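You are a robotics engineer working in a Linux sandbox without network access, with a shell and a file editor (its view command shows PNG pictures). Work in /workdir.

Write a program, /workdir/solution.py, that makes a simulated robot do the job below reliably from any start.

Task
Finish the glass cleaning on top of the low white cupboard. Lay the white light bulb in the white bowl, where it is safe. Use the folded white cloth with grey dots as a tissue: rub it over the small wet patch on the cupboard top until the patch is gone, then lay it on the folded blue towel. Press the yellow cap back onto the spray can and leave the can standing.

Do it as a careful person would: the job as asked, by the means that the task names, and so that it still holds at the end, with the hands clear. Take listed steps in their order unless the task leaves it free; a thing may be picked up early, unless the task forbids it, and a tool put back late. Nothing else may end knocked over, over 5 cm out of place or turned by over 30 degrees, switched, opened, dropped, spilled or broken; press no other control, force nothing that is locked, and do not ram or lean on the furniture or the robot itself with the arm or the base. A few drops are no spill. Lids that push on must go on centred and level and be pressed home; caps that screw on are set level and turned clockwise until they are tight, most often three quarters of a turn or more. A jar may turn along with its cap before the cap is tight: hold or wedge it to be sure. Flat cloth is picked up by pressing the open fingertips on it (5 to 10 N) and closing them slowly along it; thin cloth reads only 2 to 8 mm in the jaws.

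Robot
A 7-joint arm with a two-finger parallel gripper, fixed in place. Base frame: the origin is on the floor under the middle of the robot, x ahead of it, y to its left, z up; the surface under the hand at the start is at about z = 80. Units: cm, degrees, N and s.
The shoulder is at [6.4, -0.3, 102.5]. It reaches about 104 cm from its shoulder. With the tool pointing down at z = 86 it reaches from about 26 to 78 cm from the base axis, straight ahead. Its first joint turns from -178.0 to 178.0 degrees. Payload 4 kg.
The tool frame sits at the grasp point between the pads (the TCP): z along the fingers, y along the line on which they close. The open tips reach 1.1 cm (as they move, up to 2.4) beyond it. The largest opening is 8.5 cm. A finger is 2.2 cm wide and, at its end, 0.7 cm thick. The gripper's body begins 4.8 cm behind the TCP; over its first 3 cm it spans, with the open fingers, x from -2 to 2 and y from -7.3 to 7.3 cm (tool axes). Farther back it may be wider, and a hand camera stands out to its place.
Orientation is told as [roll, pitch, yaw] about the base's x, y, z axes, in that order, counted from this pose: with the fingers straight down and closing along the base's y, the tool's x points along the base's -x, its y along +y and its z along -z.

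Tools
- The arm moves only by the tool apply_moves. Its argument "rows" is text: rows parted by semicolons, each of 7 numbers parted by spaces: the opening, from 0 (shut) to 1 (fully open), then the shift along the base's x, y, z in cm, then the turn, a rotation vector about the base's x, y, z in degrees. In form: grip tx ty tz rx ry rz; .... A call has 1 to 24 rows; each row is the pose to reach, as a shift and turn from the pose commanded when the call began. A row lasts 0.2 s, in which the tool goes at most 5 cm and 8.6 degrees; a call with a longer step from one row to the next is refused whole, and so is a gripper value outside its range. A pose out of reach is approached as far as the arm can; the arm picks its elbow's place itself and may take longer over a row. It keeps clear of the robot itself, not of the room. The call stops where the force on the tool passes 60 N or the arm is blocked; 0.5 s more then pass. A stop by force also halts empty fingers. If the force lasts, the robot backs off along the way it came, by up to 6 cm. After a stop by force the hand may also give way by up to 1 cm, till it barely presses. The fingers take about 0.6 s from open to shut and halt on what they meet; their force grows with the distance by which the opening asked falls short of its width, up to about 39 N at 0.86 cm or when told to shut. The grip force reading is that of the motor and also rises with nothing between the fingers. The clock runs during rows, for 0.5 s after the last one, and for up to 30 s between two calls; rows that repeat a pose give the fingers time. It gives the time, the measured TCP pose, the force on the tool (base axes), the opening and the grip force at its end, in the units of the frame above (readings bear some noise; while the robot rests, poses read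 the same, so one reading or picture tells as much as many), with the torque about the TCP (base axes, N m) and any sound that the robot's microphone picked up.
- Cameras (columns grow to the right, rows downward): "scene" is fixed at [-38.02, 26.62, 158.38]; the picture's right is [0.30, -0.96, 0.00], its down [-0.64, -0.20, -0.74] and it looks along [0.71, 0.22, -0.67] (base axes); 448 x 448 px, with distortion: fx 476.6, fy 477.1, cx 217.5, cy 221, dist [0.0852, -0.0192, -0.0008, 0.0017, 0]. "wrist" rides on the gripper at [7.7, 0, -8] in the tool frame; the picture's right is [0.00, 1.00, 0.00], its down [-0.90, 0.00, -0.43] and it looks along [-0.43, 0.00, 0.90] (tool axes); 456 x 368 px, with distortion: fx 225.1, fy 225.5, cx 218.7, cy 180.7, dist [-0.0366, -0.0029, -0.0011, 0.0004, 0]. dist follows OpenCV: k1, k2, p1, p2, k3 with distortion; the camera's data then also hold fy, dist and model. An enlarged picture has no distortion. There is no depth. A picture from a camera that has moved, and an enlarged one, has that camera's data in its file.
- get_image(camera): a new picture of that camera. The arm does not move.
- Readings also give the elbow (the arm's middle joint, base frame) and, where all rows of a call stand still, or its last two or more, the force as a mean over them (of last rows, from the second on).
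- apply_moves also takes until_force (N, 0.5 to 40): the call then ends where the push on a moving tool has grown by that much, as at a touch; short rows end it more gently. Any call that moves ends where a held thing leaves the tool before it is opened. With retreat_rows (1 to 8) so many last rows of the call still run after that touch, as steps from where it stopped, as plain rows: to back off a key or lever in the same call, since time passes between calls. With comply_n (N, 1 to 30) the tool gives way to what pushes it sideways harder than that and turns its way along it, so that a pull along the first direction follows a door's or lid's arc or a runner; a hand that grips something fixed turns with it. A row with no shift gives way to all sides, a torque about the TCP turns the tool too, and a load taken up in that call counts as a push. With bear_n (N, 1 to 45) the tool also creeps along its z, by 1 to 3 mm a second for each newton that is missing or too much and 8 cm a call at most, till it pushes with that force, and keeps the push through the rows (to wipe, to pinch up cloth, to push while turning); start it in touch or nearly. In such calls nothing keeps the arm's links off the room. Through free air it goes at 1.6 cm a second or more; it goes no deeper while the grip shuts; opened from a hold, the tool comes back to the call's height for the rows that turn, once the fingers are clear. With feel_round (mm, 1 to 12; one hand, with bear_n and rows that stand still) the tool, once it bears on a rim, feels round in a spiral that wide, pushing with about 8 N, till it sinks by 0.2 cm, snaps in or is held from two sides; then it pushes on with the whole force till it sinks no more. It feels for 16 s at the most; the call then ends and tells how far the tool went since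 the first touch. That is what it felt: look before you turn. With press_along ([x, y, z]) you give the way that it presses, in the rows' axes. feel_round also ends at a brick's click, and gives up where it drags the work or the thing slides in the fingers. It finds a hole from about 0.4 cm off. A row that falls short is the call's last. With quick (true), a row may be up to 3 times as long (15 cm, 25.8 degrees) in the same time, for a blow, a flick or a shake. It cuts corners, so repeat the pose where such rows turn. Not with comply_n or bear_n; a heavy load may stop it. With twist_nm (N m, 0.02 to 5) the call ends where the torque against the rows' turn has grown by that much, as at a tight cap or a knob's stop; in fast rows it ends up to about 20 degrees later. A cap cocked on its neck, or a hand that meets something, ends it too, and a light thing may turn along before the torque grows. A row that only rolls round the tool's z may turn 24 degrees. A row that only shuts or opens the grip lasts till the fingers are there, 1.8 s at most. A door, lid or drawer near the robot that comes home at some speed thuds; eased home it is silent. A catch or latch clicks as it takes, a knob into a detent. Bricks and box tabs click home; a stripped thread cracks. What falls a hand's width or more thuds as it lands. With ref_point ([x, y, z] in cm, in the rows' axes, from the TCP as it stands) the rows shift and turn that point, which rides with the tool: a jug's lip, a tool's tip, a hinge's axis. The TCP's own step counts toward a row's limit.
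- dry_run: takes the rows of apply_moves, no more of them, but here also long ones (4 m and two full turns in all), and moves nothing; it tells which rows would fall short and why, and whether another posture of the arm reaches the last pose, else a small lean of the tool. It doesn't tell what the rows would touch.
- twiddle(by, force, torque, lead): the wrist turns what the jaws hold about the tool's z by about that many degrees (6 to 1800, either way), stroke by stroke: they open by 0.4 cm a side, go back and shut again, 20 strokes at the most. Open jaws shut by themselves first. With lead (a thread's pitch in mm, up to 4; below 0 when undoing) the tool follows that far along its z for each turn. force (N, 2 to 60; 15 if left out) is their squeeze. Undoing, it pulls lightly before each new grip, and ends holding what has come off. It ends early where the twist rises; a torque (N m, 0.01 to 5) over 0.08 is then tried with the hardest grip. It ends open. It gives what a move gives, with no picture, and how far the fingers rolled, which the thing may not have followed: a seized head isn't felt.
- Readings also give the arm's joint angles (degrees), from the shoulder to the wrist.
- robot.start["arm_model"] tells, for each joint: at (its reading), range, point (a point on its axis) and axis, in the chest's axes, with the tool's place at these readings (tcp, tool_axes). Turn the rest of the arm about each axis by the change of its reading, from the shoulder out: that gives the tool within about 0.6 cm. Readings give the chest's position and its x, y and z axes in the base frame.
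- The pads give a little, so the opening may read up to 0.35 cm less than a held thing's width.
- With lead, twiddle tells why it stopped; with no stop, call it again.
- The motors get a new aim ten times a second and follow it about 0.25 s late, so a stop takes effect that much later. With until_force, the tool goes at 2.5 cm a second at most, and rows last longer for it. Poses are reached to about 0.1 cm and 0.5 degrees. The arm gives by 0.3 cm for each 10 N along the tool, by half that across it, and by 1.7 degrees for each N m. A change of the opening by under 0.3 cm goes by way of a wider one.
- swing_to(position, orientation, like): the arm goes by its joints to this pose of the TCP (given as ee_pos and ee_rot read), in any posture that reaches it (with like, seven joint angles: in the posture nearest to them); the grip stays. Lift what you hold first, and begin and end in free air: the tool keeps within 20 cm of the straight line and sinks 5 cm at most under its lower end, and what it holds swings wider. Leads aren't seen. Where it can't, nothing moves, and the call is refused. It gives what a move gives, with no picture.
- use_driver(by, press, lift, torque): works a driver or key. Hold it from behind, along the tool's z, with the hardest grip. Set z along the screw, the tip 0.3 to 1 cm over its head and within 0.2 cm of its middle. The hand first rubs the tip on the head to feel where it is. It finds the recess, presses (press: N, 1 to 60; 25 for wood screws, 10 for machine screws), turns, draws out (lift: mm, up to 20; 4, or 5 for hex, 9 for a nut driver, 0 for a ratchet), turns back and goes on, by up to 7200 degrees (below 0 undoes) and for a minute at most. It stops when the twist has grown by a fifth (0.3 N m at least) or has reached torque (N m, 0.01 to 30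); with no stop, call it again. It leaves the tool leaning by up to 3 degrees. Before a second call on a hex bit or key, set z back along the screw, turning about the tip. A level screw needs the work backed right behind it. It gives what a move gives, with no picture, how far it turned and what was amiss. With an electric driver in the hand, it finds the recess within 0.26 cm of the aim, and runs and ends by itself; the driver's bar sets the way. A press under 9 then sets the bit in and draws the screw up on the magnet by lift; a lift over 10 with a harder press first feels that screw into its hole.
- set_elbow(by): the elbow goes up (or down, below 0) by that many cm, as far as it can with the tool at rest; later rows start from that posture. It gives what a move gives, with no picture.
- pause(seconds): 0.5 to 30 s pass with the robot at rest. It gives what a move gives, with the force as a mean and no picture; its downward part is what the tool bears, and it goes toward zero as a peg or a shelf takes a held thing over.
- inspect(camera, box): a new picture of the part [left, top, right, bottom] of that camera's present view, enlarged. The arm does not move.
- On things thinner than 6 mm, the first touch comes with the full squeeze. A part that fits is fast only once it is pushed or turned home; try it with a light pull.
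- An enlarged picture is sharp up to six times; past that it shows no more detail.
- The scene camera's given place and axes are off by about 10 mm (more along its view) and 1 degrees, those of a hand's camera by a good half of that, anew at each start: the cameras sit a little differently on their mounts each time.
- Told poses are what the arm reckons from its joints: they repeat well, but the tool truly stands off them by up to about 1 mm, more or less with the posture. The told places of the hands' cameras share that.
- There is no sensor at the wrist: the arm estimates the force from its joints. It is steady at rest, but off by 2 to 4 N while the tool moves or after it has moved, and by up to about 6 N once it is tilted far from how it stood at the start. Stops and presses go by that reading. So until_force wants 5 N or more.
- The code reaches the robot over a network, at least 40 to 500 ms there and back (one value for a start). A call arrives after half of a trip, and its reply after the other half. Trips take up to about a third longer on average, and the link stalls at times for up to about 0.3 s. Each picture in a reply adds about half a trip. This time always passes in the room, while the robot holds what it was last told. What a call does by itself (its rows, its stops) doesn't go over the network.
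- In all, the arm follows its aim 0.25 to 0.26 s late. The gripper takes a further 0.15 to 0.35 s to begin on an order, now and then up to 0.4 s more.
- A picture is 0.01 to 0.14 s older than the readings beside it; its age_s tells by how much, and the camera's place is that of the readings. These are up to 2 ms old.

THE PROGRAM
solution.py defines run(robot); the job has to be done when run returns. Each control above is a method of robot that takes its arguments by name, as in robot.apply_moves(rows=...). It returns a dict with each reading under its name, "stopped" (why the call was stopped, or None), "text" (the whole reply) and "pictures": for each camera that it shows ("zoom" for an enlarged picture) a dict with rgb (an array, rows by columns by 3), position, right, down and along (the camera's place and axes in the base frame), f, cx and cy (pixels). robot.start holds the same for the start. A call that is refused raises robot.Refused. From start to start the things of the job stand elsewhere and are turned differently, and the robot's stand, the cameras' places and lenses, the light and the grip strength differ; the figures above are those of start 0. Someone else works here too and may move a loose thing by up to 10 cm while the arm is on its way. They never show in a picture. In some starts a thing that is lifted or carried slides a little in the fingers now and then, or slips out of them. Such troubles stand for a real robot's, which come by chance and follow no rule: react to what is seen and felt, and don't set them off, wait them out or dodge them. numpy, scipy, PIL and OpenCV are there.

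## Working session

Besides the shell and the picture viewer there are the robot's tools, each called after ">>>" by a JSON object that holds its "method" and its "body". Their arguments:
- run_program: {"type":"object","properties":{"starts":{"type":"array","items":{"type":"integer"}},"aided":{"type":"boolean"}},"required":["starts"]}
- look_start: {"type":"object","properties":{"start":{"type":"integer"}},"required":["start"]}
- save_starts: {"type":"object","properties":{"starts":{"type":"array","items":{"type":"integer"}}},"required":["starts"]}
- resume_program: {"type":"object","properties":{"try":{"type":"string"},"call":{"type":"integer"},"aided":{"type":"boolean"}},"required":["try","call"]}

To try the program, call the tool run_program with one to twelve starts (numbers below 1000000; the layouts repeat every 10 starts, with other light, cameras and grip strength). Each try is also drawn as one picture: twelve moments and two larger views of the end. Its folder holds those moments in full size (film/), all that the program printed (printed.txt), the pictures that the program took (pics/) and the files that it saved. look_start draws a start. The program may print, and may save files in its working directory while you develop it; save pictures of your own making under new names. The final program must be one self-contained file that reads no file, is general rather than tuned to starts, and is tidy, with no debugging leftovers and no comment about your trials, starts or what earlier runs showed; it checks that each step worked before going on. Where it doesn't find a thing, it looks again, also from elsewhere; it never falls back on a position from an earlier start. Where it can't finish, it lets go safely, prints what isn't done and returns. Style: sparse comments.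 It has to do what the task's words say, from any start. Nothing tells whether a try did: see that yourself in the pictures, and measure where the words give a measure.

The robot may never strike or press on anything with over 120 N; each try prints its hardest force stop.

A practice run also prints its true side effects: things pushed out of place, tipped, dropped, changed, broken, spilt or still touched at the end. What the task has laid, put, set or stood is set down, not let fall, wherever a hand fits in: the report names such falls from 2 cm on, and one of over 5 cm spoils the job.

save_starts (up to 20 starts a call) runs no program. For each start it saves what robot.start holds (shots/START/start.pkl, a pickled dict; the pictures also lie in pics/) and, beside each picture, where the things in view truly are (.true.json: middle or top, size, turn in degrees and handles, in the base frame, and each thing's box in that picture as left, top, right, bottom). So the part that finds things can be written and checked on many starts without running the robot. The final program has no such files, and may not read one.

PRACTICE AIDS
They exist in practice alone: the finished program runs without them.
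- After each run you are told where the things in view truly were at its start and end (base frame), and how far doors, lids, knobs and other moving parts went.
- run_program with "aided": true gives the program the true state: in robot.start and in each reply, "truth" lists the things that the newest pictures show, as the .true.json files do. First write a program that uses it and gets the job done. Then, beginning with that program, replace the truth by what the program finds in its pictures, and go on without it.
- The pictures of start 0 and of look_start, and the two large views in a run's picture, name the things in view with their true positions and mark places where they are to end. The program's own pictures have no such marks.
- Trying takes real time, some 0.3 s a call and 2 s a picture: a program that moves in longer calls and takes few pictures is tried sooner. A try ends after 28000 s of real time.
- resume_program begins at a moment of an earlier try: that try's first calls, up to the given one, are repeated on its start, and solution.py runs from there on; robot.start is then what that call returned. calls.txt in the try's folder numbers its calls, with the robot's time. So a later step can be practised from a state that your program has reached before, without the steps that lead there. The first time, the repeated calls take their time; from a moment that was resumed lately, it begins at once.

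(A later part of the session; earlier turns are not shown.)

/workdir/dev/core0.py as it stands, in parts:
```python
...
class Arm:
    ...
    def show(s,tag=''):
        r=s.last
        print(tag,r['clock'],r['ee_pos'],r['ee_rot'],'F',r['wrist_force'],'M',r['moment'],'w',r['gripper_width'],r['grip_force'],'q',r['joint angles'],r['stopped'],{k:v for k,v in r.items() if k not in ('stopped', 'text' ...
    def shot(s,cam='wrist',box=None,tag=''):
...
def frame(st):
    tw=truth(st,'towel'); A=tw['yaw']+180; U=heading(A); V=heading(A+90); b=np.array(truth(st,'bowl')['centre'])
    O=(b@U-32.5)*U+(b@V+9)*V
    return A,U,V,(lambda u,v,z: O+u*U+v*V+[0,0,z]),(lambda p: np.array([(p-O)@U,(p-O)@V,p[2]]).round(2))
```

View /workdir/tmp/a.png

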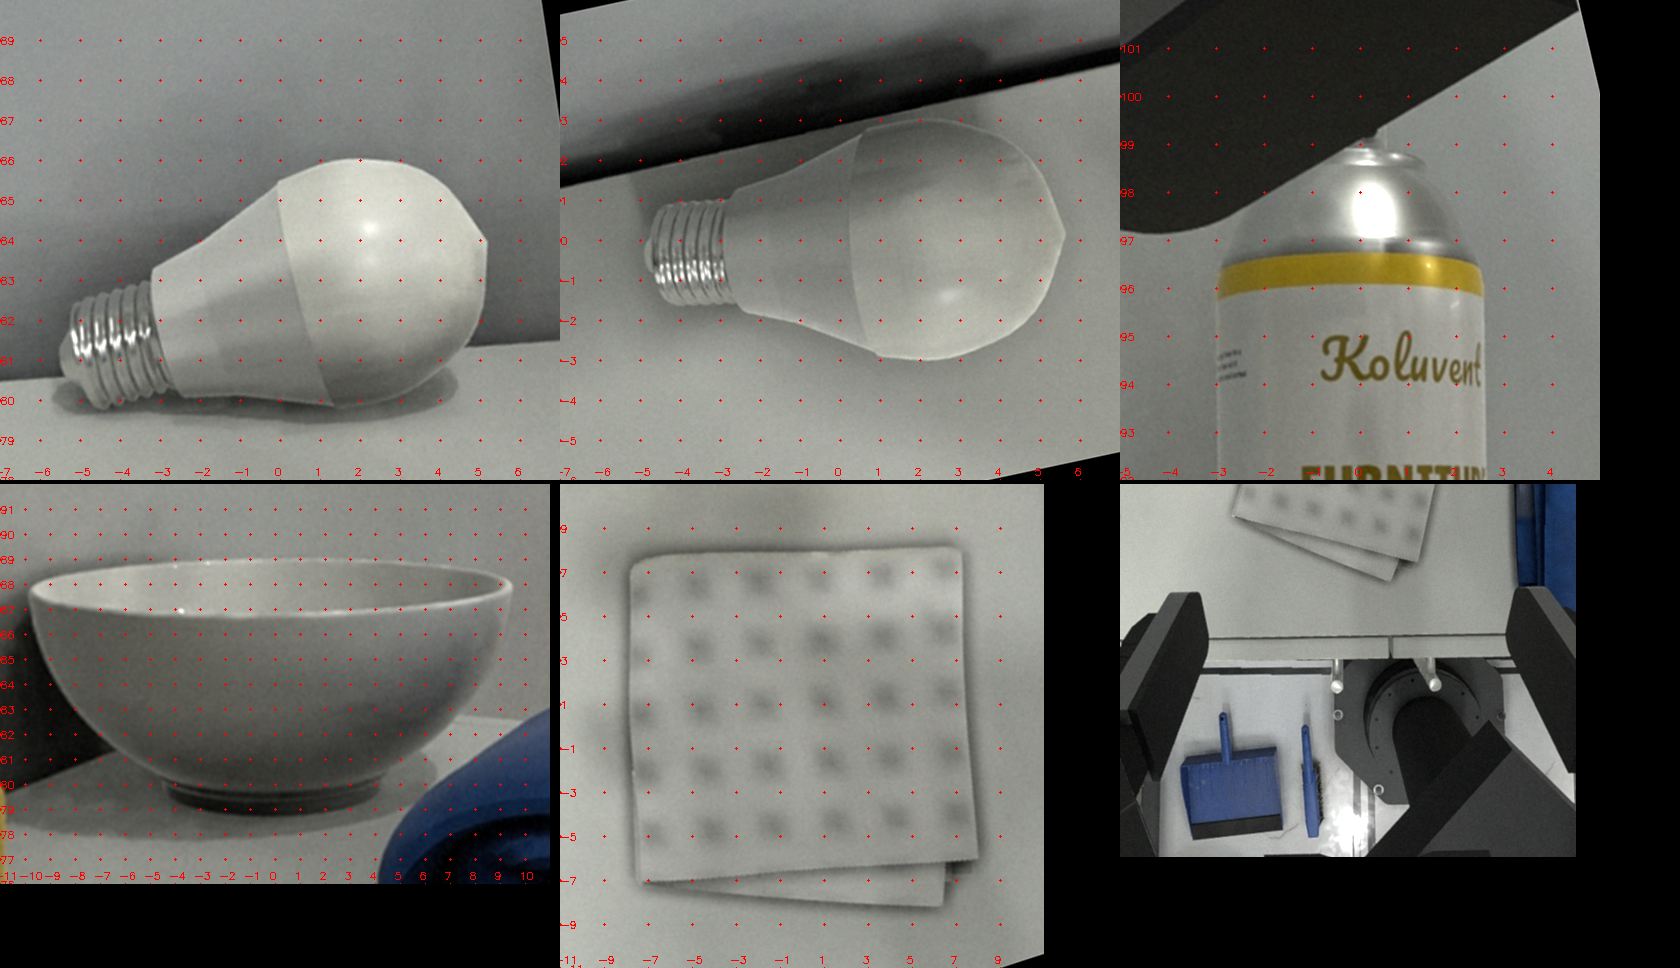

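```bash
cd /workdir; cat > dev/p1_base.py <<'E'
"""Finish the glass cleaning: bulb into the bowl, wipe the patch, cloth onto the towel, cap onto the can.

Lengths are in cm, angles in degrees, positions in the robot's base frame.
"""
import itertools

import cv2
import numpy as np
from scipy import ndimage
from scipy.optimize import least_squares
from scipy.spatial.transform import Rotation

UP = np.array([0.0, 0.0, 1.0])
TOOL_DOWN = np.diag([-1.0, 1.0, -1.0])
CAMERA_AT = np.array([7.7, 0.0, -8.0])
OPEN = 8.5

# Sizes of the things. Profiles are (distance along the axis, radius).
TOP_Z, TOP_DEPTH, TOP_LENGTH, DOOR = 80.0, 42.0, 80.0, 2.0
GLOBE, BULB_SLOPE = 2.9, 14.0
BULB = np.array([(3.15, 0.0), (2.75, 1.15), (2.0, 2.15), (1.0, 2.76), (0.0, 2.9), (-1.0, 2.82), (-1.7, 2.6),
                 (-2.8, 2.1), (-4.0, 1.7), (-5.0, 1.5), (-5.3, 1.3), (-7.1, 1.3), (-7.6, 0.0)])
BOWL = np.array([(1.1, 0.0), (1.15, 3.5), (2.2, 5.7), (3.7, 7.2), (5.6, 8.4), (8.0, 9.0)])
BOWL_RADIUS, BOWL_HEIGHT = 9.5, 8.0
CAN_RADIUS, CAN_HEIGHT, CAN_BAND, CAN_SEAT = 2.8, 19.5, (15.7, 16.35), 16.4
CAP_RADIUS, CAP_HEIGHT = 2.85, 5.2
CLOTH_HALF, CLOTH_THICK, CLOTH_HANG = 8.3, 2.0, 13.0
TOWEL_HALF, TOWEL_HEIGHT = np.array([12.0, 9.0]), 5.6


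class Failure(Exception):
    pass


def unit(v):
    v = np.asarray(v, float)
    return v / np.maximum(np.linalg.norm(v, axis=-1, keepdims=True), 1e-9)


def norm(v):
    return np.linalg.norm(v, axis=-1)


def heading(angle):
    a = np.radians(angle)
    return np.stack([np.cos(a), np.sin(a), np.zeros_like(a)], -1)


def bearing(v):
    return np.degrees(np.arctan2(v[..., 1], v[..., 0]))


def at_height(p, z):
    p = np.array(p, float)
    p[..., 2] = z
    return p


def flat(v):
    return at_height(v, 0.0)


def turn(axis, angle):
    return Rotation.from_rotvec(np.asarray(axis) * np.radians(angle)[..., None]).as_matrix()


def leaning(toward, tilt, spin=0.0):
    """Tool axes with the fingers tilted from the vertical toward a bearing, the camera on that side."""
    toward, tilt, spin = np.broadcast_arrays(toward, tilt, spin)
    return turn(heading(toward - 90.0), tilt) @ turn(UP, toward + 180.0 + spin) @ TOOL_DOWN


def grid(*axes):
    return np.array(list(itertools.product(*axes)), float).T


def between(start, goal, fractions):
    (p, rot), (q, end) = start, goal
    f = np.asarray(fractions, float)[:, None]
    swing = Rotation.from_matrix(end @ rot.T).as_rotvec()
    return p + f * (q - p), Rotation.from_rotvec(f * swing).as_matrix() @ rot


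def angle_between(rot, other):
    return np.degrees(Rotation.from_matrix(rot @ other.T).magnitude())


def trace(poses, step, degrees):
    """Evenly spaced poses along the straight legs between the given ones, without the first."""
    legs = []
    for a, b in zip(poses, poses[1:]):
        n = max(1, int(np.ceil(max(norm(b[0] - a[0]) / step, angle_between(a[1], b[1]) / degrees))))
        legs.append(between(a, b, np.arange(1, n + 1) / n))
    return np.concatenate([leg[0] for leg in legs]), np.concatenate([leg[1] for leg in legs])


def cross_axes(axis):
    helper = np.where(np.abs(axis[..., 2:]) < 0.9, UP, [1.0, 0.0, 0.0])
    first = unit(np.cross(helper, axis))
    return first, np.cross(axis, first)


def ring(count):
    return heading(np.arange(count) * 360.0 / count)


def revolved(centre, axis, profile, count=10):
    a, b = cross_axes(axis)
    round_ = ring(count)[:, :2] @ np.array([a, b])
    return np.concatenate([centre + s * axis + r * round_ for s, r in profile])


def finger_reach(width):
    """How far the fingertips stand beyond the TCP at this opening."""
    return -3.3 + np.sqrt(5.7 ** 2 - (width / 2 - 0.6) ** 2)


def finger_boxes(width):
    y, tip = width / 2, finger_reach(width)
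    return [((-1.1, 1.1), (y, y + 0.7), (tip - 3.8, tip)),
            ((-0.8, 0.8), (y + 0.7, y + 1.3), (tip - 3.8, tip - 0.7)),
            ((-1.7, 1.7), (y, y + 1.9), (tip - 5.2, tip - 3.8)),
            ((-1.9, 1.9), (min(y, 1.0), y + 3.05), (tip - 6.5, tip - 4.7))]


def hand_points(width):
    """Points on the outside of the gripper, its camera and the wrist, in the tool frame."""
    boxes = finger_boxes(width)
    boxes[3] = (boxes[3][0], (width / 2 + 0.5, boxes[3][1][1]), boxes[3][2])
    boxes += [((-2.0, 2.0), (0.0, 4.0), (-10.0, -4.8)),
              ((-1.0, 1.0), (4.0, max(6.3, width / 2 + 3.0)), (-9.8, -6.0)),
              ((6.2, 9.7), (0.0, 1.5), (-11.8, -8.0)),
              ((3.5, 7.6), (0.0, 4.7), (-16.5, -13.2)),
              ((-5.5, -3.2), (0.0, 2.0), (-12.0, -8.2))]
    points = []
    for box in boxes:
        sides = [np.linspace(lo, hi, int(np.ceil((hi - lo) / 2.3)) + 1) for lo, hi in box]
        half = grid(*sides).T
        points += [half, half * [1, -1, 1]]
    wrist = [(-z, 3.9 if z < 22 else 5.0) for z in np.arange(10.0, 36.0, 2.5)]
    return np.concatenate(points + [revolved(np.zeros(3), UP, wrist, 12)])
E
cat > dev/p3_plan.py <<'E'


class Top:
    """The cupboard top: u runs from the front edge to the wall, v from the right end to the left."""

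    def __init__(self, corner, angle):
        self.corner, self.angle = flat(corner), angle
        self.axes = np.array([heading(angle), heading(angle + 90.0), UP])

    def place(self, u, v, z=TOP_Z):
        return self.corner + np.stack(np.broadcast_arrays(u, v, z), -1) @ self.axes

    def local(self, p):
        return (p - self.corner) @ self.axes.T

    def margin(self, p):
        u, v = self.local(p)[..., 0], self.local(p)[..., 1]
        return np.minimum(np.minimum(u, TOP_DEPTH - u), np.minimum(v, TOP_LENGTH - v))


def outside(*excess):
    """Signed distance from a box or a cylinder, given how far a point exceeds each of its bounds."""
    excess = np.stack(excess)
    return np.sqrt((np.maximum(excess, 0) ** 2).sum(0)) + np.minimum(excess.max(0), 0)


def distance_to(name, thing, p):
    d = p - thing.at
    r, z = norm(d[..., :2]), p[..., 2] - TOP_Z
    if name == "can":
        return outside(r - CAN_RADIUS, z - CAN_HEIGHT)
    if name == "cap":
        along = d @ thing.axis
        return outside(norm(d - along[..., None] * thing.axis) - CAP_RADIUS, np.abs(along) - CAP_HEIGHT / 2)
    if name == "bulb":
        along = np.clip(d @ thing.axis, -6.3, 0.0)
        return norm(d - along[..., None] * thing.axis) - np.interp(along, [-6.3, -4.0, 0.0], [1.4, 1.6, GLOBE])
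    if name == "bowl":
        fine = np.linspace(0, len(BOWL) - 1, 21)
        wall = np.stack([np.interp(fine, np.arange(len(BOWL)), column) for column in BOWL.T], -1)
        gap = outside(r - BOWL_RADIUS, z - BOWL_HEIGHT)
        hollow = (r < BOWL[-1, 1]) & (z < 16) & (z > np.interp(r, BOWL[:, 1], BOWL[:, 0]))
        gap[hollow] = np.hypot(z[hollow, None] - wall[:, 0], r[hollow, None] - wall[:, 1]).min(-1)
        return gap
    half, height = (TOWEL_HALF, TOWEL_HEIGHT) if name == "towel" else ((CLOTH_HALF, CLOTH_HALF), CLOTH_THICK)
    across = np.cross(UP, thing.axis)
    return outside(np.abs(d @ thing.axis) - half[0], np.abs(d @ across) - half[1], z - height)


class World:
    """Where things were last seen, and how near a pose of the hand comes to them."""

    def __init__(self, start):
        model = start["arm_model"]
        joints = np.array(model["point"]) + start["chest position"]
        self.shoulder = joints[1]
        self.upper_arm, self.forearm = norm(joints[3] - joints[1]), norm(joints[5] - joints[3])
        self.hand = norm(np.array(model["tcp"]) - model["point"][5])
        self.top = None
        self.things = {}

    def outward(self, p):
        return bearing(p - self.shoulder)

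    def gaps(self, at, rot, shape, skip=()):
        """The least distance from each obstacle, for each of several poses."""
        p = at[:, None] + shape @ np.swapaxes(rot, 1, 2)
        gaps = {"robot": outside(norm((p - self.shoulder)[..., :2]) - 10.0, p[..., 2] - 110.0)}
        if self.top is None:
            gaps["top"] = p[..., 2] - TOP_Z - CAN_HEIGHT
        else:
            u, v, z = np.moveaxis(self.top.local(p), -1, 0)
            middle = np.abs(v - TOP_LENGTH / 2)
            gaps["top"] = outside(-u, middle - TOP_LENGTH / 2, z - TOP_Z)
            gaps["handles"] = outside(-u - 4.5, middle - 8.0, z - TOP_Z + 5.0)
            gaps["wall"] = np.minimum(TOP_DEPTH + 0.8 - u, TOP_LENGTH / 2 + 14.0 - middle)
            for name, thing in self.things.items():
                if name not in skip and name != "patch":
                    gaps[name] = distance_to(name, thing, p)
        return {name: gap.min(1) for name, gap in gaps.items() if name not in skip}

    def clearance(self, at, rot, shape, skip=()):
        return np.min(list(self.gaps(at, rot, shape, skip).values()), 0)

    def spare(self, at, rot):
        """Room left in the arm's reach and in its wrist joints, roughly in cm, with the elbow up."""
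        fingers = rot[..., 2]
        span = at - self.hand * fingers - self.shoulder
        length, along = norm(span), unit(span)
        lift = unit(UP - along * along[..., 2:])
        cosine = np.clip((self.forearm ** 2 + length ** 2 - self.upper_arm ** 2) / (2 * self.forearm * length), -1, 1)
        forearm = along * cosine[..., None] - lift * np.sqrt(1 - cosine ** 2)[..., None]
        bend = np.degrees(np.arccos(np.clip((forearm * fingers).sum(-1), -1, 1)))
        hinge = unit(np.cross(fingers, forearm))
        roll = np.degrees(np.arccos(np.clip((hinge * rot[..., 1]).sum(-1), -1, 1)))
        return np.min([self.upper_arm + self.forearm - 1.0 - length, length - 30.0, norm(span[..., :2]) - 12.0,
                       (112.0 - bend) / 4, (bend - 10.0) / 4, (150.0 - roll) / 4], 0)

    def route(self, start, goal, shape, skip=(), keep_low=0.0, room=2.5):
        """The shortest clear way found from one pose to another, over two way points at most."""
        rng = np.random.default_rng(0)
        ways = [[start, goal]]
        for _ in range(700):
            size = rng.choice([4.0, 9.0, 16.0, 26.0])
            fractions = np.sort(rng.choice([0.0, 0.0, 0.25, 0.5, 0.75, 1.0, 1.0], rng.choice([1, 2])))
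            at, rot = between(start, goal, fractions)
            back = -heading(self.outward(at))
            shift = rng.uniform([0, -0.2, -0.6], [1, 1, 0.6], (len(at), 3)) * size
            at = at + shift[:, :1] * UP + shift[:, 1:2] * back + shift[:, 2:] * np.cross(UP, back)
            ways.append([start, *zip(at, rot), goal])

        def length(way):
            at = np.array([pose[0] for pose in way])
            return norm(np.diff(at, axis=0)).sum() + keep_low * at[:, 2].max()

        ends = np.array([start[0], goal[0]]), np.array([start[1], goal[1]])
        end_gaps = self.gaps(*ends, shape, skip)
        least_spare = min(0.5, self.spare(*ends).min() - 0.3)
        for way in sorted(ways, key=length):
            at, rot = trace(way, 2.0, 7.0)
            if self.spare(at, rot).min() < least_spare:
                continue
            gaps = self.gaps(at, rot, shape, skip)
            slack = 0.15 * norm(at[:, None] - ends[0]) - 0.15
            if all((gaps[name] >= np.minimum(room, (end_gaps[name] + slack).min(1))).all() for name in gaps):
                return way
        return None


class Arm:
    def __init__(self, robot):
        self.robot = robot
        self.opening = 1.0
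        self.heard = ""
        self.take(robot.start)

    def take(self, reply):
        self.reply = reply
        self.at = np.array(reply["ee_pos"], float)
        self.rot = Rotation.from_euler("xyz", reply["ee_rot"], degrees=True).as_matrix() @ TOOL_DOWN
        self.width = reply["gripper_width"]
        self.force = np.array(reply["wrist_force"], float)
        self.heard += str(reply.get("heard") or "")
        return reply["stopped"]

    @property
    def pose(self):
        return self.at, self.rot

    def send(self, at, rot, openings=None, **options):
        """Passes through the given poses; returns why the robot stopped, if it did."""
        openings = np.full(len(at), self.opening) if openings is None else openings
        origin = self.pose
        for first in range(0, len(at), 24):
            part = slice(first, first + 24)
            turns = Rotation.from_matrix(rot[part] @ origin[1].T).as_rotvec(degrees=True)
            rows = np.column_stack([openings[part], at[part] - origin[0], turns])
            text = "; ".join(" ".join(f"{value:.3f}" for value in row) for row in rows)
            self.opening = float(rows[-1, 0])
            stopped = self.take(self.robot.apply_moves(rows=text, **options))
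            if stopped:
                return stopped
            origin = at[part][-1], rot[part][-1]
        return None

    def follow(self, way, step=3.0, degrees=7.0, **options):
        at, rot = trace(way, step, degrees)
        return self.send(np.concatenate([at, at[-1:]]), np.concatenate([rot, rot[-1:]]), **options)

    def line(self, at, rot=None, step=2.0, **options):
        return self.follow([self.pose, (at, self.rot if rot is None else rot)], step, **options)

    def hold(self, rows, openings=None, **options):
        return self.send(np.array([self.at] * rows), np.array([self.rot] * rows), openings, **options)

    def grip(self, width, rows=1):
        openings = np.linspace(self.opening, np.clip(width / OPEN, 0, 1), rows + 1)[1:]
        return self.hold(rows + 1, np.append(openings, openings[-1]))
E
cat > tmp/t_plan.py <<'E'
import pickle,json,time
exec(open('dev/p1_base.py').read()+open('dev/p3_plan.py').read())
from types import SimpleNamespace as NS
print(len(hand_points(8.5)))
for s in range(10):
    st=pickle.load(open(f'shots/{s}/start.pkl','rb')); w=World(st)
    print(w.shoulder.round(1),round(w.upper_arm,1),round(w.forearm,1),round(w.hand,1), w.spare(np.array(st['ee_pos']),TOOL_DOWN))
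E
python3 tmp/t_plan.py
```

```text
480
[  6.5  -0.3 102.5] 42.1 31.5 31.0 4.044331758342917
[  6.4  -0.3 102.5] 42.1 31.4 31.0 5.430750031504136
[ 6.500e+00 -1.000e-01  1.025e+02] 42.1 31.4 31.0 6.452729409582126
[  6.3  -0.4 102.5] 42.1 31.4 31.0 2.290516425873676
[  6.4  -0.4 102.5] 42.1 31.4 31.0 4.321680473142237
[  6.4  -0.4 102.5] 42.1 31.4 31.0 5.383721024573454
[  6.4  -0.4 102.5] 42.1 31.4 31.0 4.154138708028597
[  6.4  -0.4 102.5] 42.1 31.4 31.0 3.9181495794003283
[  6.2  -0.5 102.5] 42.1 31.4 31.0 -1.5443063933230476
[  6.5  -0.2 102.5] 42.1 31.4 31.0 6.803463946070956
```

```bash
cd /workdir; cat > dev/p4_job.py <<'E'


class Job:
    def __init__(self, robot):
        self.robot = robot
        self.arm = Arm(robot)
        self.world = World(robot.start)
        self.things = self.world.things

    # Moving and looking

    def travel(self, at, rot, load=None, skip=(), step=4.0, keep_low=0.0):
        shape = hand_points(self.arm.width)
        if load is not None:
            shape = np.concatenate([shape, load])
        way = self.world.route(self.arm.pose, (at, rot), shape, skip, keep_low)
        if way is None:
            raise Failure("found no clear way for the arm")
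        stopped = self.arm.follow(way, step)
        if stopped or norm(self.arm.at - at) > 1.0 or angle_between(self.arm.rot, rot) > 4.0:
            raise Failure(f"the arm did not arrive ({stopped})")

    def choose(self, cost, at, rot, shape, room, skip=(), shifts=((0.0, 0.0, 0.0),)):
        """The cheapest of the poses that is within reach and clear, also when shifted."""
        fine = np.all([self.world.spare(at + shift, rot) > 0.6 for shift in np.array(shifts)], 0)
        for k in np.flatnonzero(fine)[np.argsort(cost[fine], kind="stable")]:
            if self.world.clearance(at[k] + np.array(shifts), rot[[k] * len(shifts)], shape, skip).min() >= room:
                return k
        raise Failure("found no pose that is clear and within reach")

    def go_above(self, target, height, side=0.0):
        """Brings the wrist camera over a point, with the point well clear of the fingers in its picture."""
        back, tilt, swing, extra = grid([4, 8, 12, 17, 23, 30], [20, 28, 36, 44, 52], [0, -20, 20, -40, 40], [0, 4, 9])
        toward = self.world.outward(target) + swing + side
        rot = leaning(toward, tilt)
        at = target + (height + extra)[:, None] * UP - back[:, None] * heading(toward) - rot @ CAMERA_AT
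        above_centre = np.degrees(np.arctan2(back, height + extra)) - (tilt - 25.6)
        cost = back + extra + 0.15 * np.abs(swing) + 0.5 * np.abs(above_centre - 10.0)
        k = self.choose(cost, at, rot, hand_points(OPEN), 3.0)
        self.travel(at[k], rot[k])

    def go_overview(self, v):
        top = self.world.top
        rot = leaning(top.angle, 32.0)
        self.travel(top.place(7.0, v, TOP_Z + 46.0) - rot @ CAMERA_AT, rot)

    def find(self, name, height=26.0):
        """Looks at a thing from above where it was last seen, then from elsewhere."""
        for side in (0.0, -35.0, 35.0):
            if name in self.things:
                self.go_above(self.things[name].at, height, side)
                if self.look(name):
                    return self.things[name]
            self.survey()
        raise Failure(f"cannot find the {name}")

    def survey(self):
        spots = [22.0, 58.0]
        for v in sorted(spots, key=lambda v: abs(v - self.world.top.local(self.arm.at)[1])):
            self.go_overview(v)
            self.look()

    def begin(self):
        arm = self.arm
        unwind = -arm.reply["joint angles"][6]
        raised = at_height(arm.at, max(arm.at[2], TOP_Z + 36.0))
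        arm.follow([arm.pose] + [(raised, turn(UP, np.array(unwind * part)) @ arm.rot) for part in (0.5, 1.0)], 4.0, 8.0)
        self.find_top()
        self.survey()

    def approach(self, name, plan, tolerance):
        """Goes to the stand-off pose of a plan until the thing is seen from there where the plan had it."""
        for _ in range(5):
            before = self.things[name]
            at, rot, back, width = plan()
            if abs(self.arm.width - width) > 0.3:
                self.arm.grip(width)
            self.travel(at + back, rot)
            if not self.look(name):
                self.find(name)
            elif norm(self.things[name].at - before.at) < tolerance and self.things[name].axis @ before.axis > 0.98:
                return at + self.things[name].at - before.at, rot, back, width
        raise Failure(f"the {name} is not where it was seen")

    # The bulb

    def plan_bulb_grip(self):
        bulb, world = self.things["bulb"], self.world
        swing, tilt, spin = grid([0, -15, 15, -30, 30, -50, 50, -75, 75], np.arange(0, 61, 5), np.arange(-120, 121, 10))
        rot = leaning(world.outward(bulb.at) + swing, tilt, spin)
        skew = np.degrees(np.arcsin(np.abs(rot[:, :, 1] @ bulb.axis)))
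        keep = (skew < 24.0) & (world.spare(bulb.at, rot) > 0.8)
        rot, cost = rot[keep], (0.02 * skew + 0.006 * tilt + 0.004 * np.abs(spin))[keep]
        best = None
        for short, width in ((0.2, OPEN), (0.6, OPEN), (0.2, 7.4), (0.6, 7.4)):
            at = bulb.at - short * rot[:, :, 2]
            gaps = world.gaps(at, rot, np.concatenate([hand_points(width), hand_points(2 * GLOBE)]), ("bulb",))
            under = gaps.pop("top")
            room = np.min(list(gaps.values()), 0)
            score = np.minimum(room, 2.0) + 1.5 * np.minimum(under, 0.7) - cost - 0.5 * short - 0.4 * (OPEN - width)
            score[(room < 0.4) | (under < 0.15)] = -np.inf
            for k in np.argsort(-score)[:25]:
                if np.isinf(score[k]) or best and score[k] <= best[0]:
                    break
                back = -10.0 * rot[k, :, 2]
                way = at[k] + np.array([0.3, 0.6, 1.0])[:, None] * back
                clear = world.clearance(way, rot[[k] * 3], hand_points(width), ("bulb",))
                if (clear > [0.5, 1.0, 1.5]).all() and world.spare(way, rot[k]).min() > 0.6:
                    best = score[k], (at[k], rot[k], back, width)
        if best is None:
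            raise Failure("found no way to grip the bulb")
        return best[1]

    def plan_bulb_rest(self, centre, axis):
        """A pose that rests the held bulb in the bowl; its centre and axis are given in the tool frame."""
        bowl, world = self.things["bowl"], self.world
        swing, tilt, spin = grid(np.arange(-90, 91, 15), np.arange(0, 41, 8), np.arange(-120, 121, 15))
        rot = leaning(world.outward(bowl.at) + swing, tilt, spin)
        slope = np.degrees(np.arcsin((rot @ axis)[:, 2]))
        keep = np.abs(slope - 5.0) < max(16.0, np.abs(slope - 5.0).min() + 5.0)
        rot, tilt, slope = rot[keep], tilt[keep], slope[keep]
        at = bowl.at + 1.7 * unit(flat(rot @ axis)) - rot @ centre
        body = at[:, None] + revolved(centre, axis, BULB, 12) @ np.swapaxes(rot, 1, 2) - bowl.at
        at[:, 2] += (np.interp(norm(body[..., :2]), BOWL[:, 1], BOWL[:, 0]) - body[..., 2]).max(1)
        room = world.clearance(at, rot, hand_points(7.2), ("bulb",))
        turning = np.array([angle_between(r, self.arm.rot) for r in rot])
        cost = 0.02 * np.abs(slope - 5.0) + 0.004 * turning - np.minimum(room, 1.6)
        k = self.choose(cost, at, rot, hand_points(7.2), 0.3, ("bulb",), [0 * UP, 5 * UP, 10 * UP])
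        return at[k], rot[k]

    def bulb_in_bowl(self):
        return norm(flat(self.things["bulb"].at - self.things["bowl"].at)) < 6.0

    def stow_bulb(self):
        arm = self.arm
        self.find("bulb", 22.0)
        if self.bulb_in_bowl():
            return
        at, rot, back, _ = self.approach("bulb", self.plan_bulb_grip, 0.6)
        bulb = self.things["bulb"]
        arm.follow([arm.pose, (at + 0.4 * back, rot)], 2.0)
        if arm.line(at, rot, 0.5, until_force=8.0) and norm(arm.at - at) > 0.5:
            raise Failure("the hand met something on its way to the bulb")
        arm.grip(2 * GLOBE - 0.9, 3)
        if not 5.0 < arm.width < 6.2:
            raise Failure("missed the bulb")
        centre = (bulb.at - arm.at) @ arm.rot * [1, 0, 1]
        axis = bulb.axis @ arm.rot
        load = revolved(centre, axis, BULB)
        arm.line(arm.at + 1.5 * UP + 0.1 * back, step=0.7)
        for _ in range(4):
            bowl = self.things["bowl"]
            at, rot = self.plan_bulb_rest(centre, axis)
            self.travel(at + 9.0 * UP, rot, load, ("bulb",), 2.5, 1.0)
            self.look("bowl")
            if norm(self.things["bowl"].at - bowl.at) < 1.0:
                break
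        at = at + self.things["bowl"].at - bowl.at
        arm.line(at + 2.0 * UP, rot)
        arm.line(at - 0.5 * UP, rot, 0.3, until_force=5.0)
        arm.grip(7.2, 2)
        self.things["bulb"] = Thing(arm.at + arm.rot @ centre, arm.rot @ axis)
        arm.line(arm.at + 9.0 * UP)
        arm.grip(OPEN)
        self.find("bulb", 22.0)
        if not self.bulb_in_bowl():
            raise Failure("the bulb is not in the bowl")

    # The cloth

    def press_cloth(self, spot, strokes, step):
        """Bears on the cloth with both fingertips in line with the first stroke, and makes the strokes."""
        arm, width = self.arm, 5.6
        side, tilt, spin = grid([-90, 90], [0, 12, 24, 36], [0, 180])
        rot = leaning(bearing(strokes[0]) + side, tilt, spin)
        lift = finger_reach(width) * np.cos(np.radians(tilt)) + 1.1 * np.sin(np.radians(tilt))
        at = at_height(spot, TOP_Z + CLOTH_THICK) + lift[:, None] * UP
        cost = tilt + 0.05 * np.array([angle_between(r, arm.rot) for r in rot])
        k = self.choose(cost, at, rot, hand_points(width), 1.2, ("cloth",), [0 * UP, 4 * UP, *strokes])
        at, rot = at[k], rot[k]
        arm.opening = width / OPEN
        self.travel(at + 3.0 * UP, rot)
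        arm.line(at + 0.4 * UP, rot, 1.0)
        pressing = dict(bear_n=8.0, press_along=[0, 0, -1])
        arm.hold(6, **pressing)
        path, _ = trace([(arm.at + shift, rot) for shift in [0 * UP, *strokes]], step, 7.0)
        for part in np.array_split(path, int(np.ceil(len(path) / 24))):
            arm.send(at_height(part, arm.at[2]), np.array([arm.rot] * len(part)), **pressing)
        arm.line(arm.at + 4.0 * UP)
        arm.opening = 1.0

    def slide_cloth(self, goal, tolerance):
        """Drags the cloth to goal(cloth); it lags behind the fingers, so each drag is checked."""
        for _ in range(8):
            cloth = self.find("cloth", 28.0)
            shift = flat(goal(cloth) - cloth.at)
            if norm(shift) < tolerance:
                return cloth
            shift *= min(1.0, 20.0 / norm(shift))
            self.press_cloth(cloth.at - 0.15 * shift, [1.15 * shift], 0.6)
            self.things["cloth"] = Thing(cloth.at + 0.9 * shift, cloth.axis)
        raise Failure("the cloth does not follow")

    def edge_spot(self, cloth):
        """Where the cloth stands out over the front edge far enough to be gripped."""
        top = self.world.top
        askew = (bearing(cloth.axis) - top.angle + 45.0) % 90.0 - 45.0
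        return top.place(min(CLOTH_HALF / np.cos(np.radians(askew)) - 4.6, 5.5), 54.0)

    def wipe(self):
        top = self.world.top
        patch = self.find("patch", 28.0)
        cloth = self.slide_cloth(lambda cloth: patch.at, 2.5)
        along = 4.0 * top.axes[1]
        self.press_cloth(cloth.at, [along, -along] * 3 + [0 * UP], 1.0)
        self.slide_cloth(self.edge_spot, 0.7)
        self.go_above(patch.at, 28.0)
        self.look("patch")

    def lay_cloth(self):
        arm, top, world = self.arm, self.world.top, self.world
        cloth = self.slide_cloth(self.edge_spot, 0.7)
        u, v, _ = top.local(cloth.at)
        rot = leaning(top.angle, 82.0, 90.0)
        at = top.place(-3.2, v, TOP_Z + 1.3)
        self.travel(at - 8.0 * top.axes[0], rot)
        arm.line(at - 2.0 * top.axes[0], rot)
        arm.line(at, rot, 0.5, until_force=8.0)
        arm.grip(0.0, 3)
        if not 1.2 < arm.width < 3.0:
            raise Failure("missed the cloth")
        arm.line(arm.at + (CLOTH_HANG + 7.0) * UP + 6.0 * top.axes[0], step=1.5)
        ahead = u + 3.2
        towel = self.things["towel"]
        down = np.sign(arm.rot[2, 1]) * -1
        load = grid([-10, -5, 0, 5, 10], down * np.array([0, 6, CLOTH_HANG]), [2, 7, 12]).T
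        toward = top.angle - np.array([80.0, 70.0, 90.0, 60.0])
        rot = leaning(toward, 72.0, 90.0)
        at = at_height(towel.at, TOP_Z + TOWEL_HEIGHT + 3.0) - ahead * heading(toward)
        k = self.choose(np.arange(4), at, rot, hand_points(3.6), 0.0, ("cloth", "towel"), [0 * UP, 12 * UP])
        at, rot, forward = at[k], rot[k], heading(toward[k])
        self.travel(at + 13.0 * UP + 7.0 * forward, rot, load, ("cloth",), 2.5)
        self.look("towel")
        arm.follow([arm.pose, (at + 8.0 * UP + 6.5 * forward, rot), (at + 1.0 * UP, rot)], 1.0)
        arm.line(at - 1.5 * UP, rot, 0.3, until_force=5.0)
        arm.opening = 3.6 / OPEN
        arm.line(arm.at + 1.0 * UP)
        arm.line(arm.at - 8.0 * forward, step=1.0)
        self.things["cloth"] = Thing(at_height(towel.at, TOP_Z + TOWEL_HEIGHT), cloth.axis)
        arm.opening = 1.0
        self.find("cloth", 28.0)

    # The cap

    def plan_cap_grip(self):
        cap, can, world = self.things["cap"], self.things["can"], self.world
        shape = hand_points(OPEN)
        for tilt in (30.0, 36.0, 24.0, 42.0):
            swing, spin = grid([0, -15, 15, -30, 30, -50, 50, -70, 70], [0])
            try:
                self.plan_cap_seat(leaning(0.0, tilt), np.zeros(3))
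                rot = leaning(world.outward(cap.at) + swing, tilt)
                at = np.array([cap.at + 0.3 * UP] * len(rot))
                cost = 0.01 * np.abs(swing) - np.minimum(world.clearance(at, rot, shape, ("cap", "top")), 2.5)
                k = self.choose(cost, at, rot, shape, 0.5, ("cap",), [0 * UP, 4 * UP, 10 * UP])
                return at[k], rot[k], 6.0 * UP - 5.0 * rot[k, :, 2], OPEN
            except Failure:
                continue
        raise Failure("found no way to grip the cap")

    def plan_cap_seat(self, gripped, centre):
        """The pose that has the cap on the can, for a cap at this place in the tool, level as it was gripped."""
        can = self.things["can"]
        swing = np.array([0.0, -15, 15, -30, 30, -50, 50])
        rot = turn(UP, self.world.outward(can.at) + swing - bearing(gripped[:, 0])) @ gripped
        at = at_height(can.at, TOP_Z + CAN_SEAT + CAP_HEIGHT / 2) - rot @ centre
        k = self.choose(np.abs(swing), at, rot, hand_points(OPEN), 1.0, ("cap", "can"), [0 * UP, 5 * UP])
        return at[k], rot[k]

    def fit_cap(self):
        arm = self.arm
        self.find("cap", 22.0)
        at, rot, back, _ = self.approach("cap", self.plan_cap_grip, 0.6)
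        cap = self.things["cap"]
        arm.line(at + 0.3 * back, rot)
        arm.line(at, rot, 0.5, until_force=8.0)
        arm.grip(2 * CAP_RADIUS - 1.1, 2)
        if not 5.2 < arm.width < 6.0:
            raise Failure("missed the cap")
        gripped, centre = arm.rot, (cap.at - arm.at) @ arm.rot * [1, 0, 1]
        load = revolved(centre, gripped[2], [(-2.6, CAP_RADIUS), (2.6, CAP_RADIUS)])
        self.look("cap")
        arm.line(arm.at + 2.0 * UP, step=1.0)
        for _ in range(4):
            can = self.things["can"]
            at, rot = self.plan_cap_seat(gripped, centre)
            self.travel(at + 5.0 * UP - 7.0 * unit(flat(rot[:, 0])), rot, load, ("cap",), 2.5)
            self.look("can")
            if norm(self.things["can"].at - can.at) < 1.5:
                break
        at, rot = self.plan_cap_seat(gripped, centre)
        arm.line(at + 4.5 * UP, rot)
        arm.line(at + 2.5 * UP, rot, 1.0)
        arm.heard = ""
        arm.line(at - 1.0 * UP, rot, 0.3, until_force=6.0)
        arm.line(arm.at - 2.5 * UP, step=0.15, until_force=15.0)
        snapped = "snap" in arm.heard
        arm.line(arm.at + 0.8 * UP)
        arm.grip(OPEN)
        self.things["cap"] = Thing(arm.at + arm.rot @ centre, UP)
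        arm.line(arm.at + 4.0 * UP - 6.0 * arm.rot[:, 2])
        self.look("cap")
        if not snapped:
            raise Failure("the cap did not snap on")
E
cat > dev/aided.py <<'E'


import pickle, time, traceback
class Thing:
    def __init__(self, at, axis=UP):
        self.at, self.axis = np.array(at, float), np.array(axis, float)
NAMES = {'light bulb':'bulb','serving bowl':'bowl','folded cleaning cloth':'cloth','folded hand towel':'towel','furniture polish can':'can','lid':'cap'}
class Spy:
    def __init__(s, robot):
        s.r=robot; s.start=robot.start; s.Refused=robot.Refused; s.log=[]; s.calls=[]; s.tr={}; s.last=robot.start; s.tag=''; s.n=0; s.note(robot.start)
    def note(s, r):
        for t in r.get('truth') or []:
            if t['name'] in NAMES:
                n=NAMES[t['name']]; o=s.tr.get(n)
                if o and norm(np.array(o['centre'])-t['centre'])>0.6 and norm(np.array(o['centre'])-s.last['ee_pos'])>13 and norm(np.array(t['centre'])-s.last['ee_pos'])>13:
                    print('  MOVED',n,o['centre'],o['yaw'],'->',t['centre'],t['yaw'],t['tilt'],'call',s.n,'hand',s.last['ee_pos'])
                s.tr[n]=t
    def __getattr__(s, name):
        def call(**kw):
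            r=getattr(s.r,name)(**kw); s.n+=1
            if 'ee_pos' in r: s.last=r
            s.note(r)
            s.calls.append(dict(n=s.n,name=name,kw=kw,r={k:v for k,v in r.items() if k!='pictures'},tr=dict(s.tr)))
            if r.get('heard') or (r['stopped'] and 'as much as was asked' not in r['stopped']): print('  call',s.n,r.get('heard'),r['stopped'],r.get('ee_pos'))
            for pic in r['pictures'].values():
                s.log.append(dict(tag=s.tag,pic=pic,n=s.n,pos=np.array(s.last['ee_pos']),ee_rot=s.last['ee_rot'],w=s.last['gripper_width'],tr=dict(s.tr),truth=r.get('truth')))
            return r
        return call
    def save(s):
        pickle.dump(dict(start=s.start,log=s.log,calls=s.calls),open('log.pkl','wb'))
def true_thing(n,t):
    c=np.array(t['centre'])
    if n=='bulb':
        h=heading(t['yaw']); return Thing(c+2.15*h, h*np.cos(np.radians(14))+UP*np.sin(np.radians(14)))
    if n=='cap': return Thing(c)
    if n in('can','bowl'): return Thing(at_height(c,80))
    return Thing(at_height(c,80 if n=='towel' else c[2]-1),heading(t['yaw']))
def true_top(tr):
    A=tr['towel']['yaw']+180; b=np.array(tr['bowl']['centre'])
    return Top(b-32.3*heading(A)-15*heading(A+90),A)
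E
cat > dev/aided_job.py <<'E'
class Aided(Job):
    def find_top(self):
        top=true_top(self.robot.tr)
        toward=self.world.outward(top.place(20,40)); rot=leaning(toward,35.0)
        self.travel(at_height(self.world.shoulder+40*heading(toward),132)-rot@CAMERA_AT,rot)
        self.robot.tag='first'; self.robot.get_image(camera='wrist')
        self.world.top=top
        self.things['patch']=Thing(top.place(14.5,66))
    def look(self,name=None):
        r=self.robot; r.tag=name or 'survey'
        pic=r.get_image(camera='wrist')['pictures']['wrist']
        for n,t in r.tr.items(): self.things[n]=true_thing(n,t)
        if 'cap' not in self.things: self.things['cap']=Thing(self.world.top.place(32,36,82.6))
        if name in('bulb','cap','can'):
            th=self.things[name]; c=th.at-2.2*th.axis*(name=='bulb')+15*UP*(name=='can')
            d=c-pic['position']; z=d@pic['along']; u=pic['cx']+pic['f']*(d@pic['right'])/z; v=pic['cy']+pic['f']*(d@pic['down'])/z
            hw=min(150,pic['f']*8/z); u=np.clip(u,hw,456-hw); v=np.clip(v,hw,368-hw)
            r.tag=name+'_zoom'; r.inspect(camera='wrist',box=[int(u-hw),int(v-hw),int(u+hw),int(v+hw)])
        return True
def run(robot):
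    robot=Spy(robot); job=Aided(robot)
    try:
        job.begin()
        for step in STEPS:
            try:
                getattr(job,step)(); print(step,'ok; call',robot.n,'t',robot.last['clock'])
            except Failure as e:
                print(step,'FAILED',e,'call',robot.n,job.arm.at,job.arm.width); traceback.print_exc(limit=-3)
                job.arm.grip(OPEN); job.arm.line(job.arm.at+6*UP-6*job.arm.rot[:,2])
        top=job.world.top
        print({n:(top.local(np.array(t['centre'])).round(1).tolist(),t['tilt']) for n,t in robot.tr.items()})
    finally:
        robot.save()
STEPS=['stow_bulb','wipe','lay_cloth','fit_cap']
E
cat dev/p1_base.py dev/p3_plan.py dev/p4_job.py dev/aided.py dev/aided_job.py > solution.py
cat > tmp/t_plan.py <<'E'
import pickle,json,time
exec(open('solution.py').read())
from types import SimpleNamespace as NS
for s in range(10):
    st=pickle.load(open(f'shots/{s}/start.pkl','rb')); st['truth']=json.load(open(f'shots/{s}/pics/000_scene.true.json'))['things']
    r=Spy(NS(start=st,Refused=Exception)); job=Aided(r); job.world.top=top=true_top(r.tr)
    for n,t in r.tr.items(): job.things[n]=true_thing(n,t)
    job.things['cap']=Thing(top.place(32,36,82.6))
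    t0=time.time()
    at,rot,back,w=job.plan_bulb_grip(); b=job.things['bulb']
    g=job.world.gaps(at[None],rot[None],np.concatenate([hand_points(w),hand_points(5.8)]),('bulb',))
    print(s,top.local(b.at).round(1),'tilt %.0f skew %.0f roll %.0f'%(np.degrees(np.arccos(-rot[2,2])),np.degrees(np.arcsin(rot[:,1]@b.axis)),np.degrees(np.arcsin(rot[2,1]))),w,round(norm(at-b.at),1),{k:round(float(v[0]),1) for k,v in g.items() if v<3},job.world.spare(at,rot).round(1),round(time.time()-t0,1))
    job.arm.at,job.arm.rot=at,rot
    c=(b.at-at)@rot; ax=b.axis@rot
    a2,r2=job.plan_bulb_rest(c,ax)
    print('    rest',top.local(a2).round(1),'tilt %.0f slope %.0f'%(np.degrees(np.arccos(-r2[2,2])),np.degrees(np.arcsin((r2@ax)[2]))),job.world.clearance(a2[None],r2[None],hand_points(7.2),('bulb',)).round(1),round(time.time()-t0,1))
    way=job.world.route((at+1.5*UP+0.1*back,rot),(a2+9*UP,r2),np.concatenate([hand_points(5.8),revolved(c,ax,BULB)]),('bulb',),1.0)
    print('    way',way and [top.local(p).round(0).tolist() for p,_ in way],round(time.time()-t0,1))
    at,rot,back,w=job.plan_cap_grip(); print('    cap tilt %.0f'%np.degrees(np.arccos(-rot[2,2])), bearing(rot[:,0])-top.angle)
E
python3 tmp/t_plan.py
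```

```text
0 [32.  64.3 82.9] tilt 60 skew 1 roll -9 8.5 0.6 {'top': 0.8, 'can': 1.7} 4.2 1.2
    rest [30.3 15.6 86.7] tilt 40 slope 34 [0.3] 1.2
    way [[31.0, 65.0, 85.0], [22.0, 68.0, 106.0], [17.0, 57.0, 107.0], [30.0, 16.0, 96.0]] 6.0
    cap tilt 30 0.4966697589905138
1 [28.1 65.8 82.9] tilt 15 skew -1 roll -3 8.5 0.2 {'top': 0.8} 1.2 0.9
    rest [33.2 16.4 85.1] tilt 16 slope 15 [1.5] 1.5
    way [[28.0, 65.0, 86.0], [11.0, 51.0, 96.0], [33.0, 16.0, 94.0]] 4.6
    cap tilt 30 14.327027088135509
2 [36.5 75.8 82.9] tilt 35 skew 17 roll -0 8.5 0.2 {'top': 0.9, 'wall': 2.8} 1.1 0.3
    rest [33.9 15.2 84.8] tilt 32 slope 12 [1.] 0.5
    way [[36.0, 76.0, 85.0], [20.0, 60.0, 96.0], [34.0, 15.0, 94.0]] 3.1
    cap tilt 30 0.4599492254069446
3 [25.2 63.  82.9] tilt 20 skew -2 roll 0 8.5 0.2 {'top': 0.9} 1.6 1.0
    rest [32.3 13.2 85.3] tilt 16 slope 18 [0.9] 1.1
    way [[25.0, 63.0, 86.0], [3.0, 56.0, 92.0], [32.0, 13.0, 94.0]] 4.0
    cap tilt 30 48.349922758757074
4 [19.1 75.9 82.9] tilt 15 skew -1 roll 0 8.5 0.2 {'top': 1.0} 3.3 1.4
    rest [30.6 15.1 85.6] tilt 8 slope 21 [1.3] 1.6
    way [[19.0, 76.0, 86.0], [17.0, 43.0, 95.0], [31.0, 15.0, 95.0]] 2.8
    cap tilt 30 -313.4983018659486
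5 [29.4 70.1 82.9] tilt 25 skew -1 roll -0 8.5 0.2 {'top': 0.9, 'can': 3.0} 2.0 0.5
    rest [32.8 16.5 85.5] tilt 32 slope 21 [1.8] 0.9
    way [[29.0, 70.0, 85.0], [15.0, 67.0, 95.0], [33.0, 17.0, 95.0]] 3.7
    cap tilt 30 14.313862183475237
6 [31.  68.2 82.9] tilt 20 skew 5 roll -0 8.5 0.2 {'top': 0.9} 0.9 0.5
    rest [33.8 15.6 85.3] tilt 24 slope 18 [1.6] 1.1
    way [[31.0, 68.0, 86.0], [21.0, 56.0, 93.0], [34.0, 16.0, 94.0]] 2.4
    cap tilt 30 14.319522430966792
7 [37.2 58.7 82.9] tilt 25 skew -4 roll 25 8.5 0.6 {'top': 0.2, 'wall': 0.6} 1.9 0.8
    rest [32.1 13.3 85.7] tilt 0 slope 17 [1.6] 1.3
    way [[37.0, 59.0, 86.0], [18.0, 46.0, 96.0], [32.0, 13.0, 95.0]] 3.5
    cap tilt 30 14.309320356993126
8 [37.6 53.5 82.9] tilt 40 skew -8 roll 13 8.5 0.6 {'top': 0.4, 'wall': 2.4, 'can': 1.8} 8.6 0.7
    rest [33.7 14.8 84.9] tilt 32 slope 10 [1.2] 0.8
    way [[37.0, 54.0, 86.0], [29.0, 67.0, 89.0], [8.0, 53.0, 104.0], [34.0, 15.0, 94.0]] 4.8
    cap tilt 30 65.34931770950026
9 [38.3 76.  82.9] tilt 40 skew -24 roll 6 8.5 0.6 {'top': 0.8, 'wall': 1.1} 4.6 0.2
    rest [33.2 16.1 85.1] tilt 32 slope 12 [1.3] 0.4
    way [[37.0, 76.0, 86.0], [21.0, 60.0, 106.0], [33.0, 16.0, 94.0]] 4.2
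    cap tilt 30 -364.0947386176924
```

```bash
cd /workdir; sed -i 's/(0.02 \* skew + 0.006 \* tilt + 0.004 \* np.abs(spin))/(0.02 * skew + 0.0005 * tilt ** 2 + 0.003 * np.abs(spin))/; s/np.arange(0, 41, 8), np.arange(-120, 121, 15)/np.arange(0, 49, 8), np.arange(-120, 121, 15)/' dev/p4_job.py
cat > build_aided.sh <<'E'
cat dev/p1_base.py dev/p3_plan.py dev/p4_job.py dev/aided.py dev/aided_job.py > solution.py
E
sh build_aided.sh; python3 tmp/t_plan.py | grep -v -e cap -e way
```

```text
0 [32.  64.3 82.9] tilt 20 skew -2 roll -0 7.4 0.2 {'top': 0.9, 'can': 1.5} 2.7 1.1
    rest [30.7 15.6 85.3] tilt 16 slope 18 [0.9] 1.3
1 [28.1 65.8 82.9] tilt 15 skew -1 roll -3 8.5 0.2 {'top': 0.8} 1.2 0.5
    rest [33.2 16.4 85.1] tilt 16 slope 15 [1.5] 1.0
2 [36.5 75.8 82.9] tilt 35 skew 17 roll -0 8.5 0.2 {'top': 0.9, 'wall': 2.8} 1.1 0.3
    rest [33.9 15.2 84.8] tilt 32 slope 12 [1.] 0.5
3 [25.2 63.  82.9] tilt 20 skew -2 roll 0 8.5 0.2 {'top': 0.9} 1.6 0.9
    rest [32.3 13.2 85.3] tilt 16 slope 18 [0.9] 1.0
4 [19.1 75.9 82.9] tilt 15 skew -1 roll 0 8.5 0.2 {'top': 1.0} 3.3 1.6
    rest [30.6 15.1 85.6] tilt 8 slope 21 [1.3] 1.9
5 [29.4 70.1 82.9] tilt 25 skew -1 roll -0 8.5 0.2 {'top': 0.9, 'can': 3.0} 2.0 0.4
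    rest [32.8 16.5 85.5] tilt 32 slope 21 [1.8] 1.1
6 [31.  68.2 82.9] tilt 20 skew 5 roll -0 8.5 0.2 {'top': 0.9} 0.9 0.5
    rest [33.8 15.6 85.3] tilt 24 slope 18 [1.6] 1.1
7 [37.2 58.7 82.9] tilt 25 skew -4 roll 25 8.5 0.6 {'top': 0.2, 'wall': 0.6} 1.9 0.8
    rest [32.1 13.3 85.7] tilt 0 slope 17 [1.6] 1.3
8 [37.6 53.5 82.9] tilt 35 skew -17 roll 6 8.5 0.6 {'top': 0.8, 'wall': 1.6, 'can': 1.7} 7.5 0.6
    rest [33.6 15.4 85.4] tilt 32 slope 15 [1.5] 0.9
9 [38.3 76.  82.9] tilt 35 skew -24 roll 6 8.5 0.6 {'top': 0.8, 'wall': 1.0} 2.4 0.2
    rest [33.2 16.  85.5] tilt 32 slope 16 [1.7] 0.5
```

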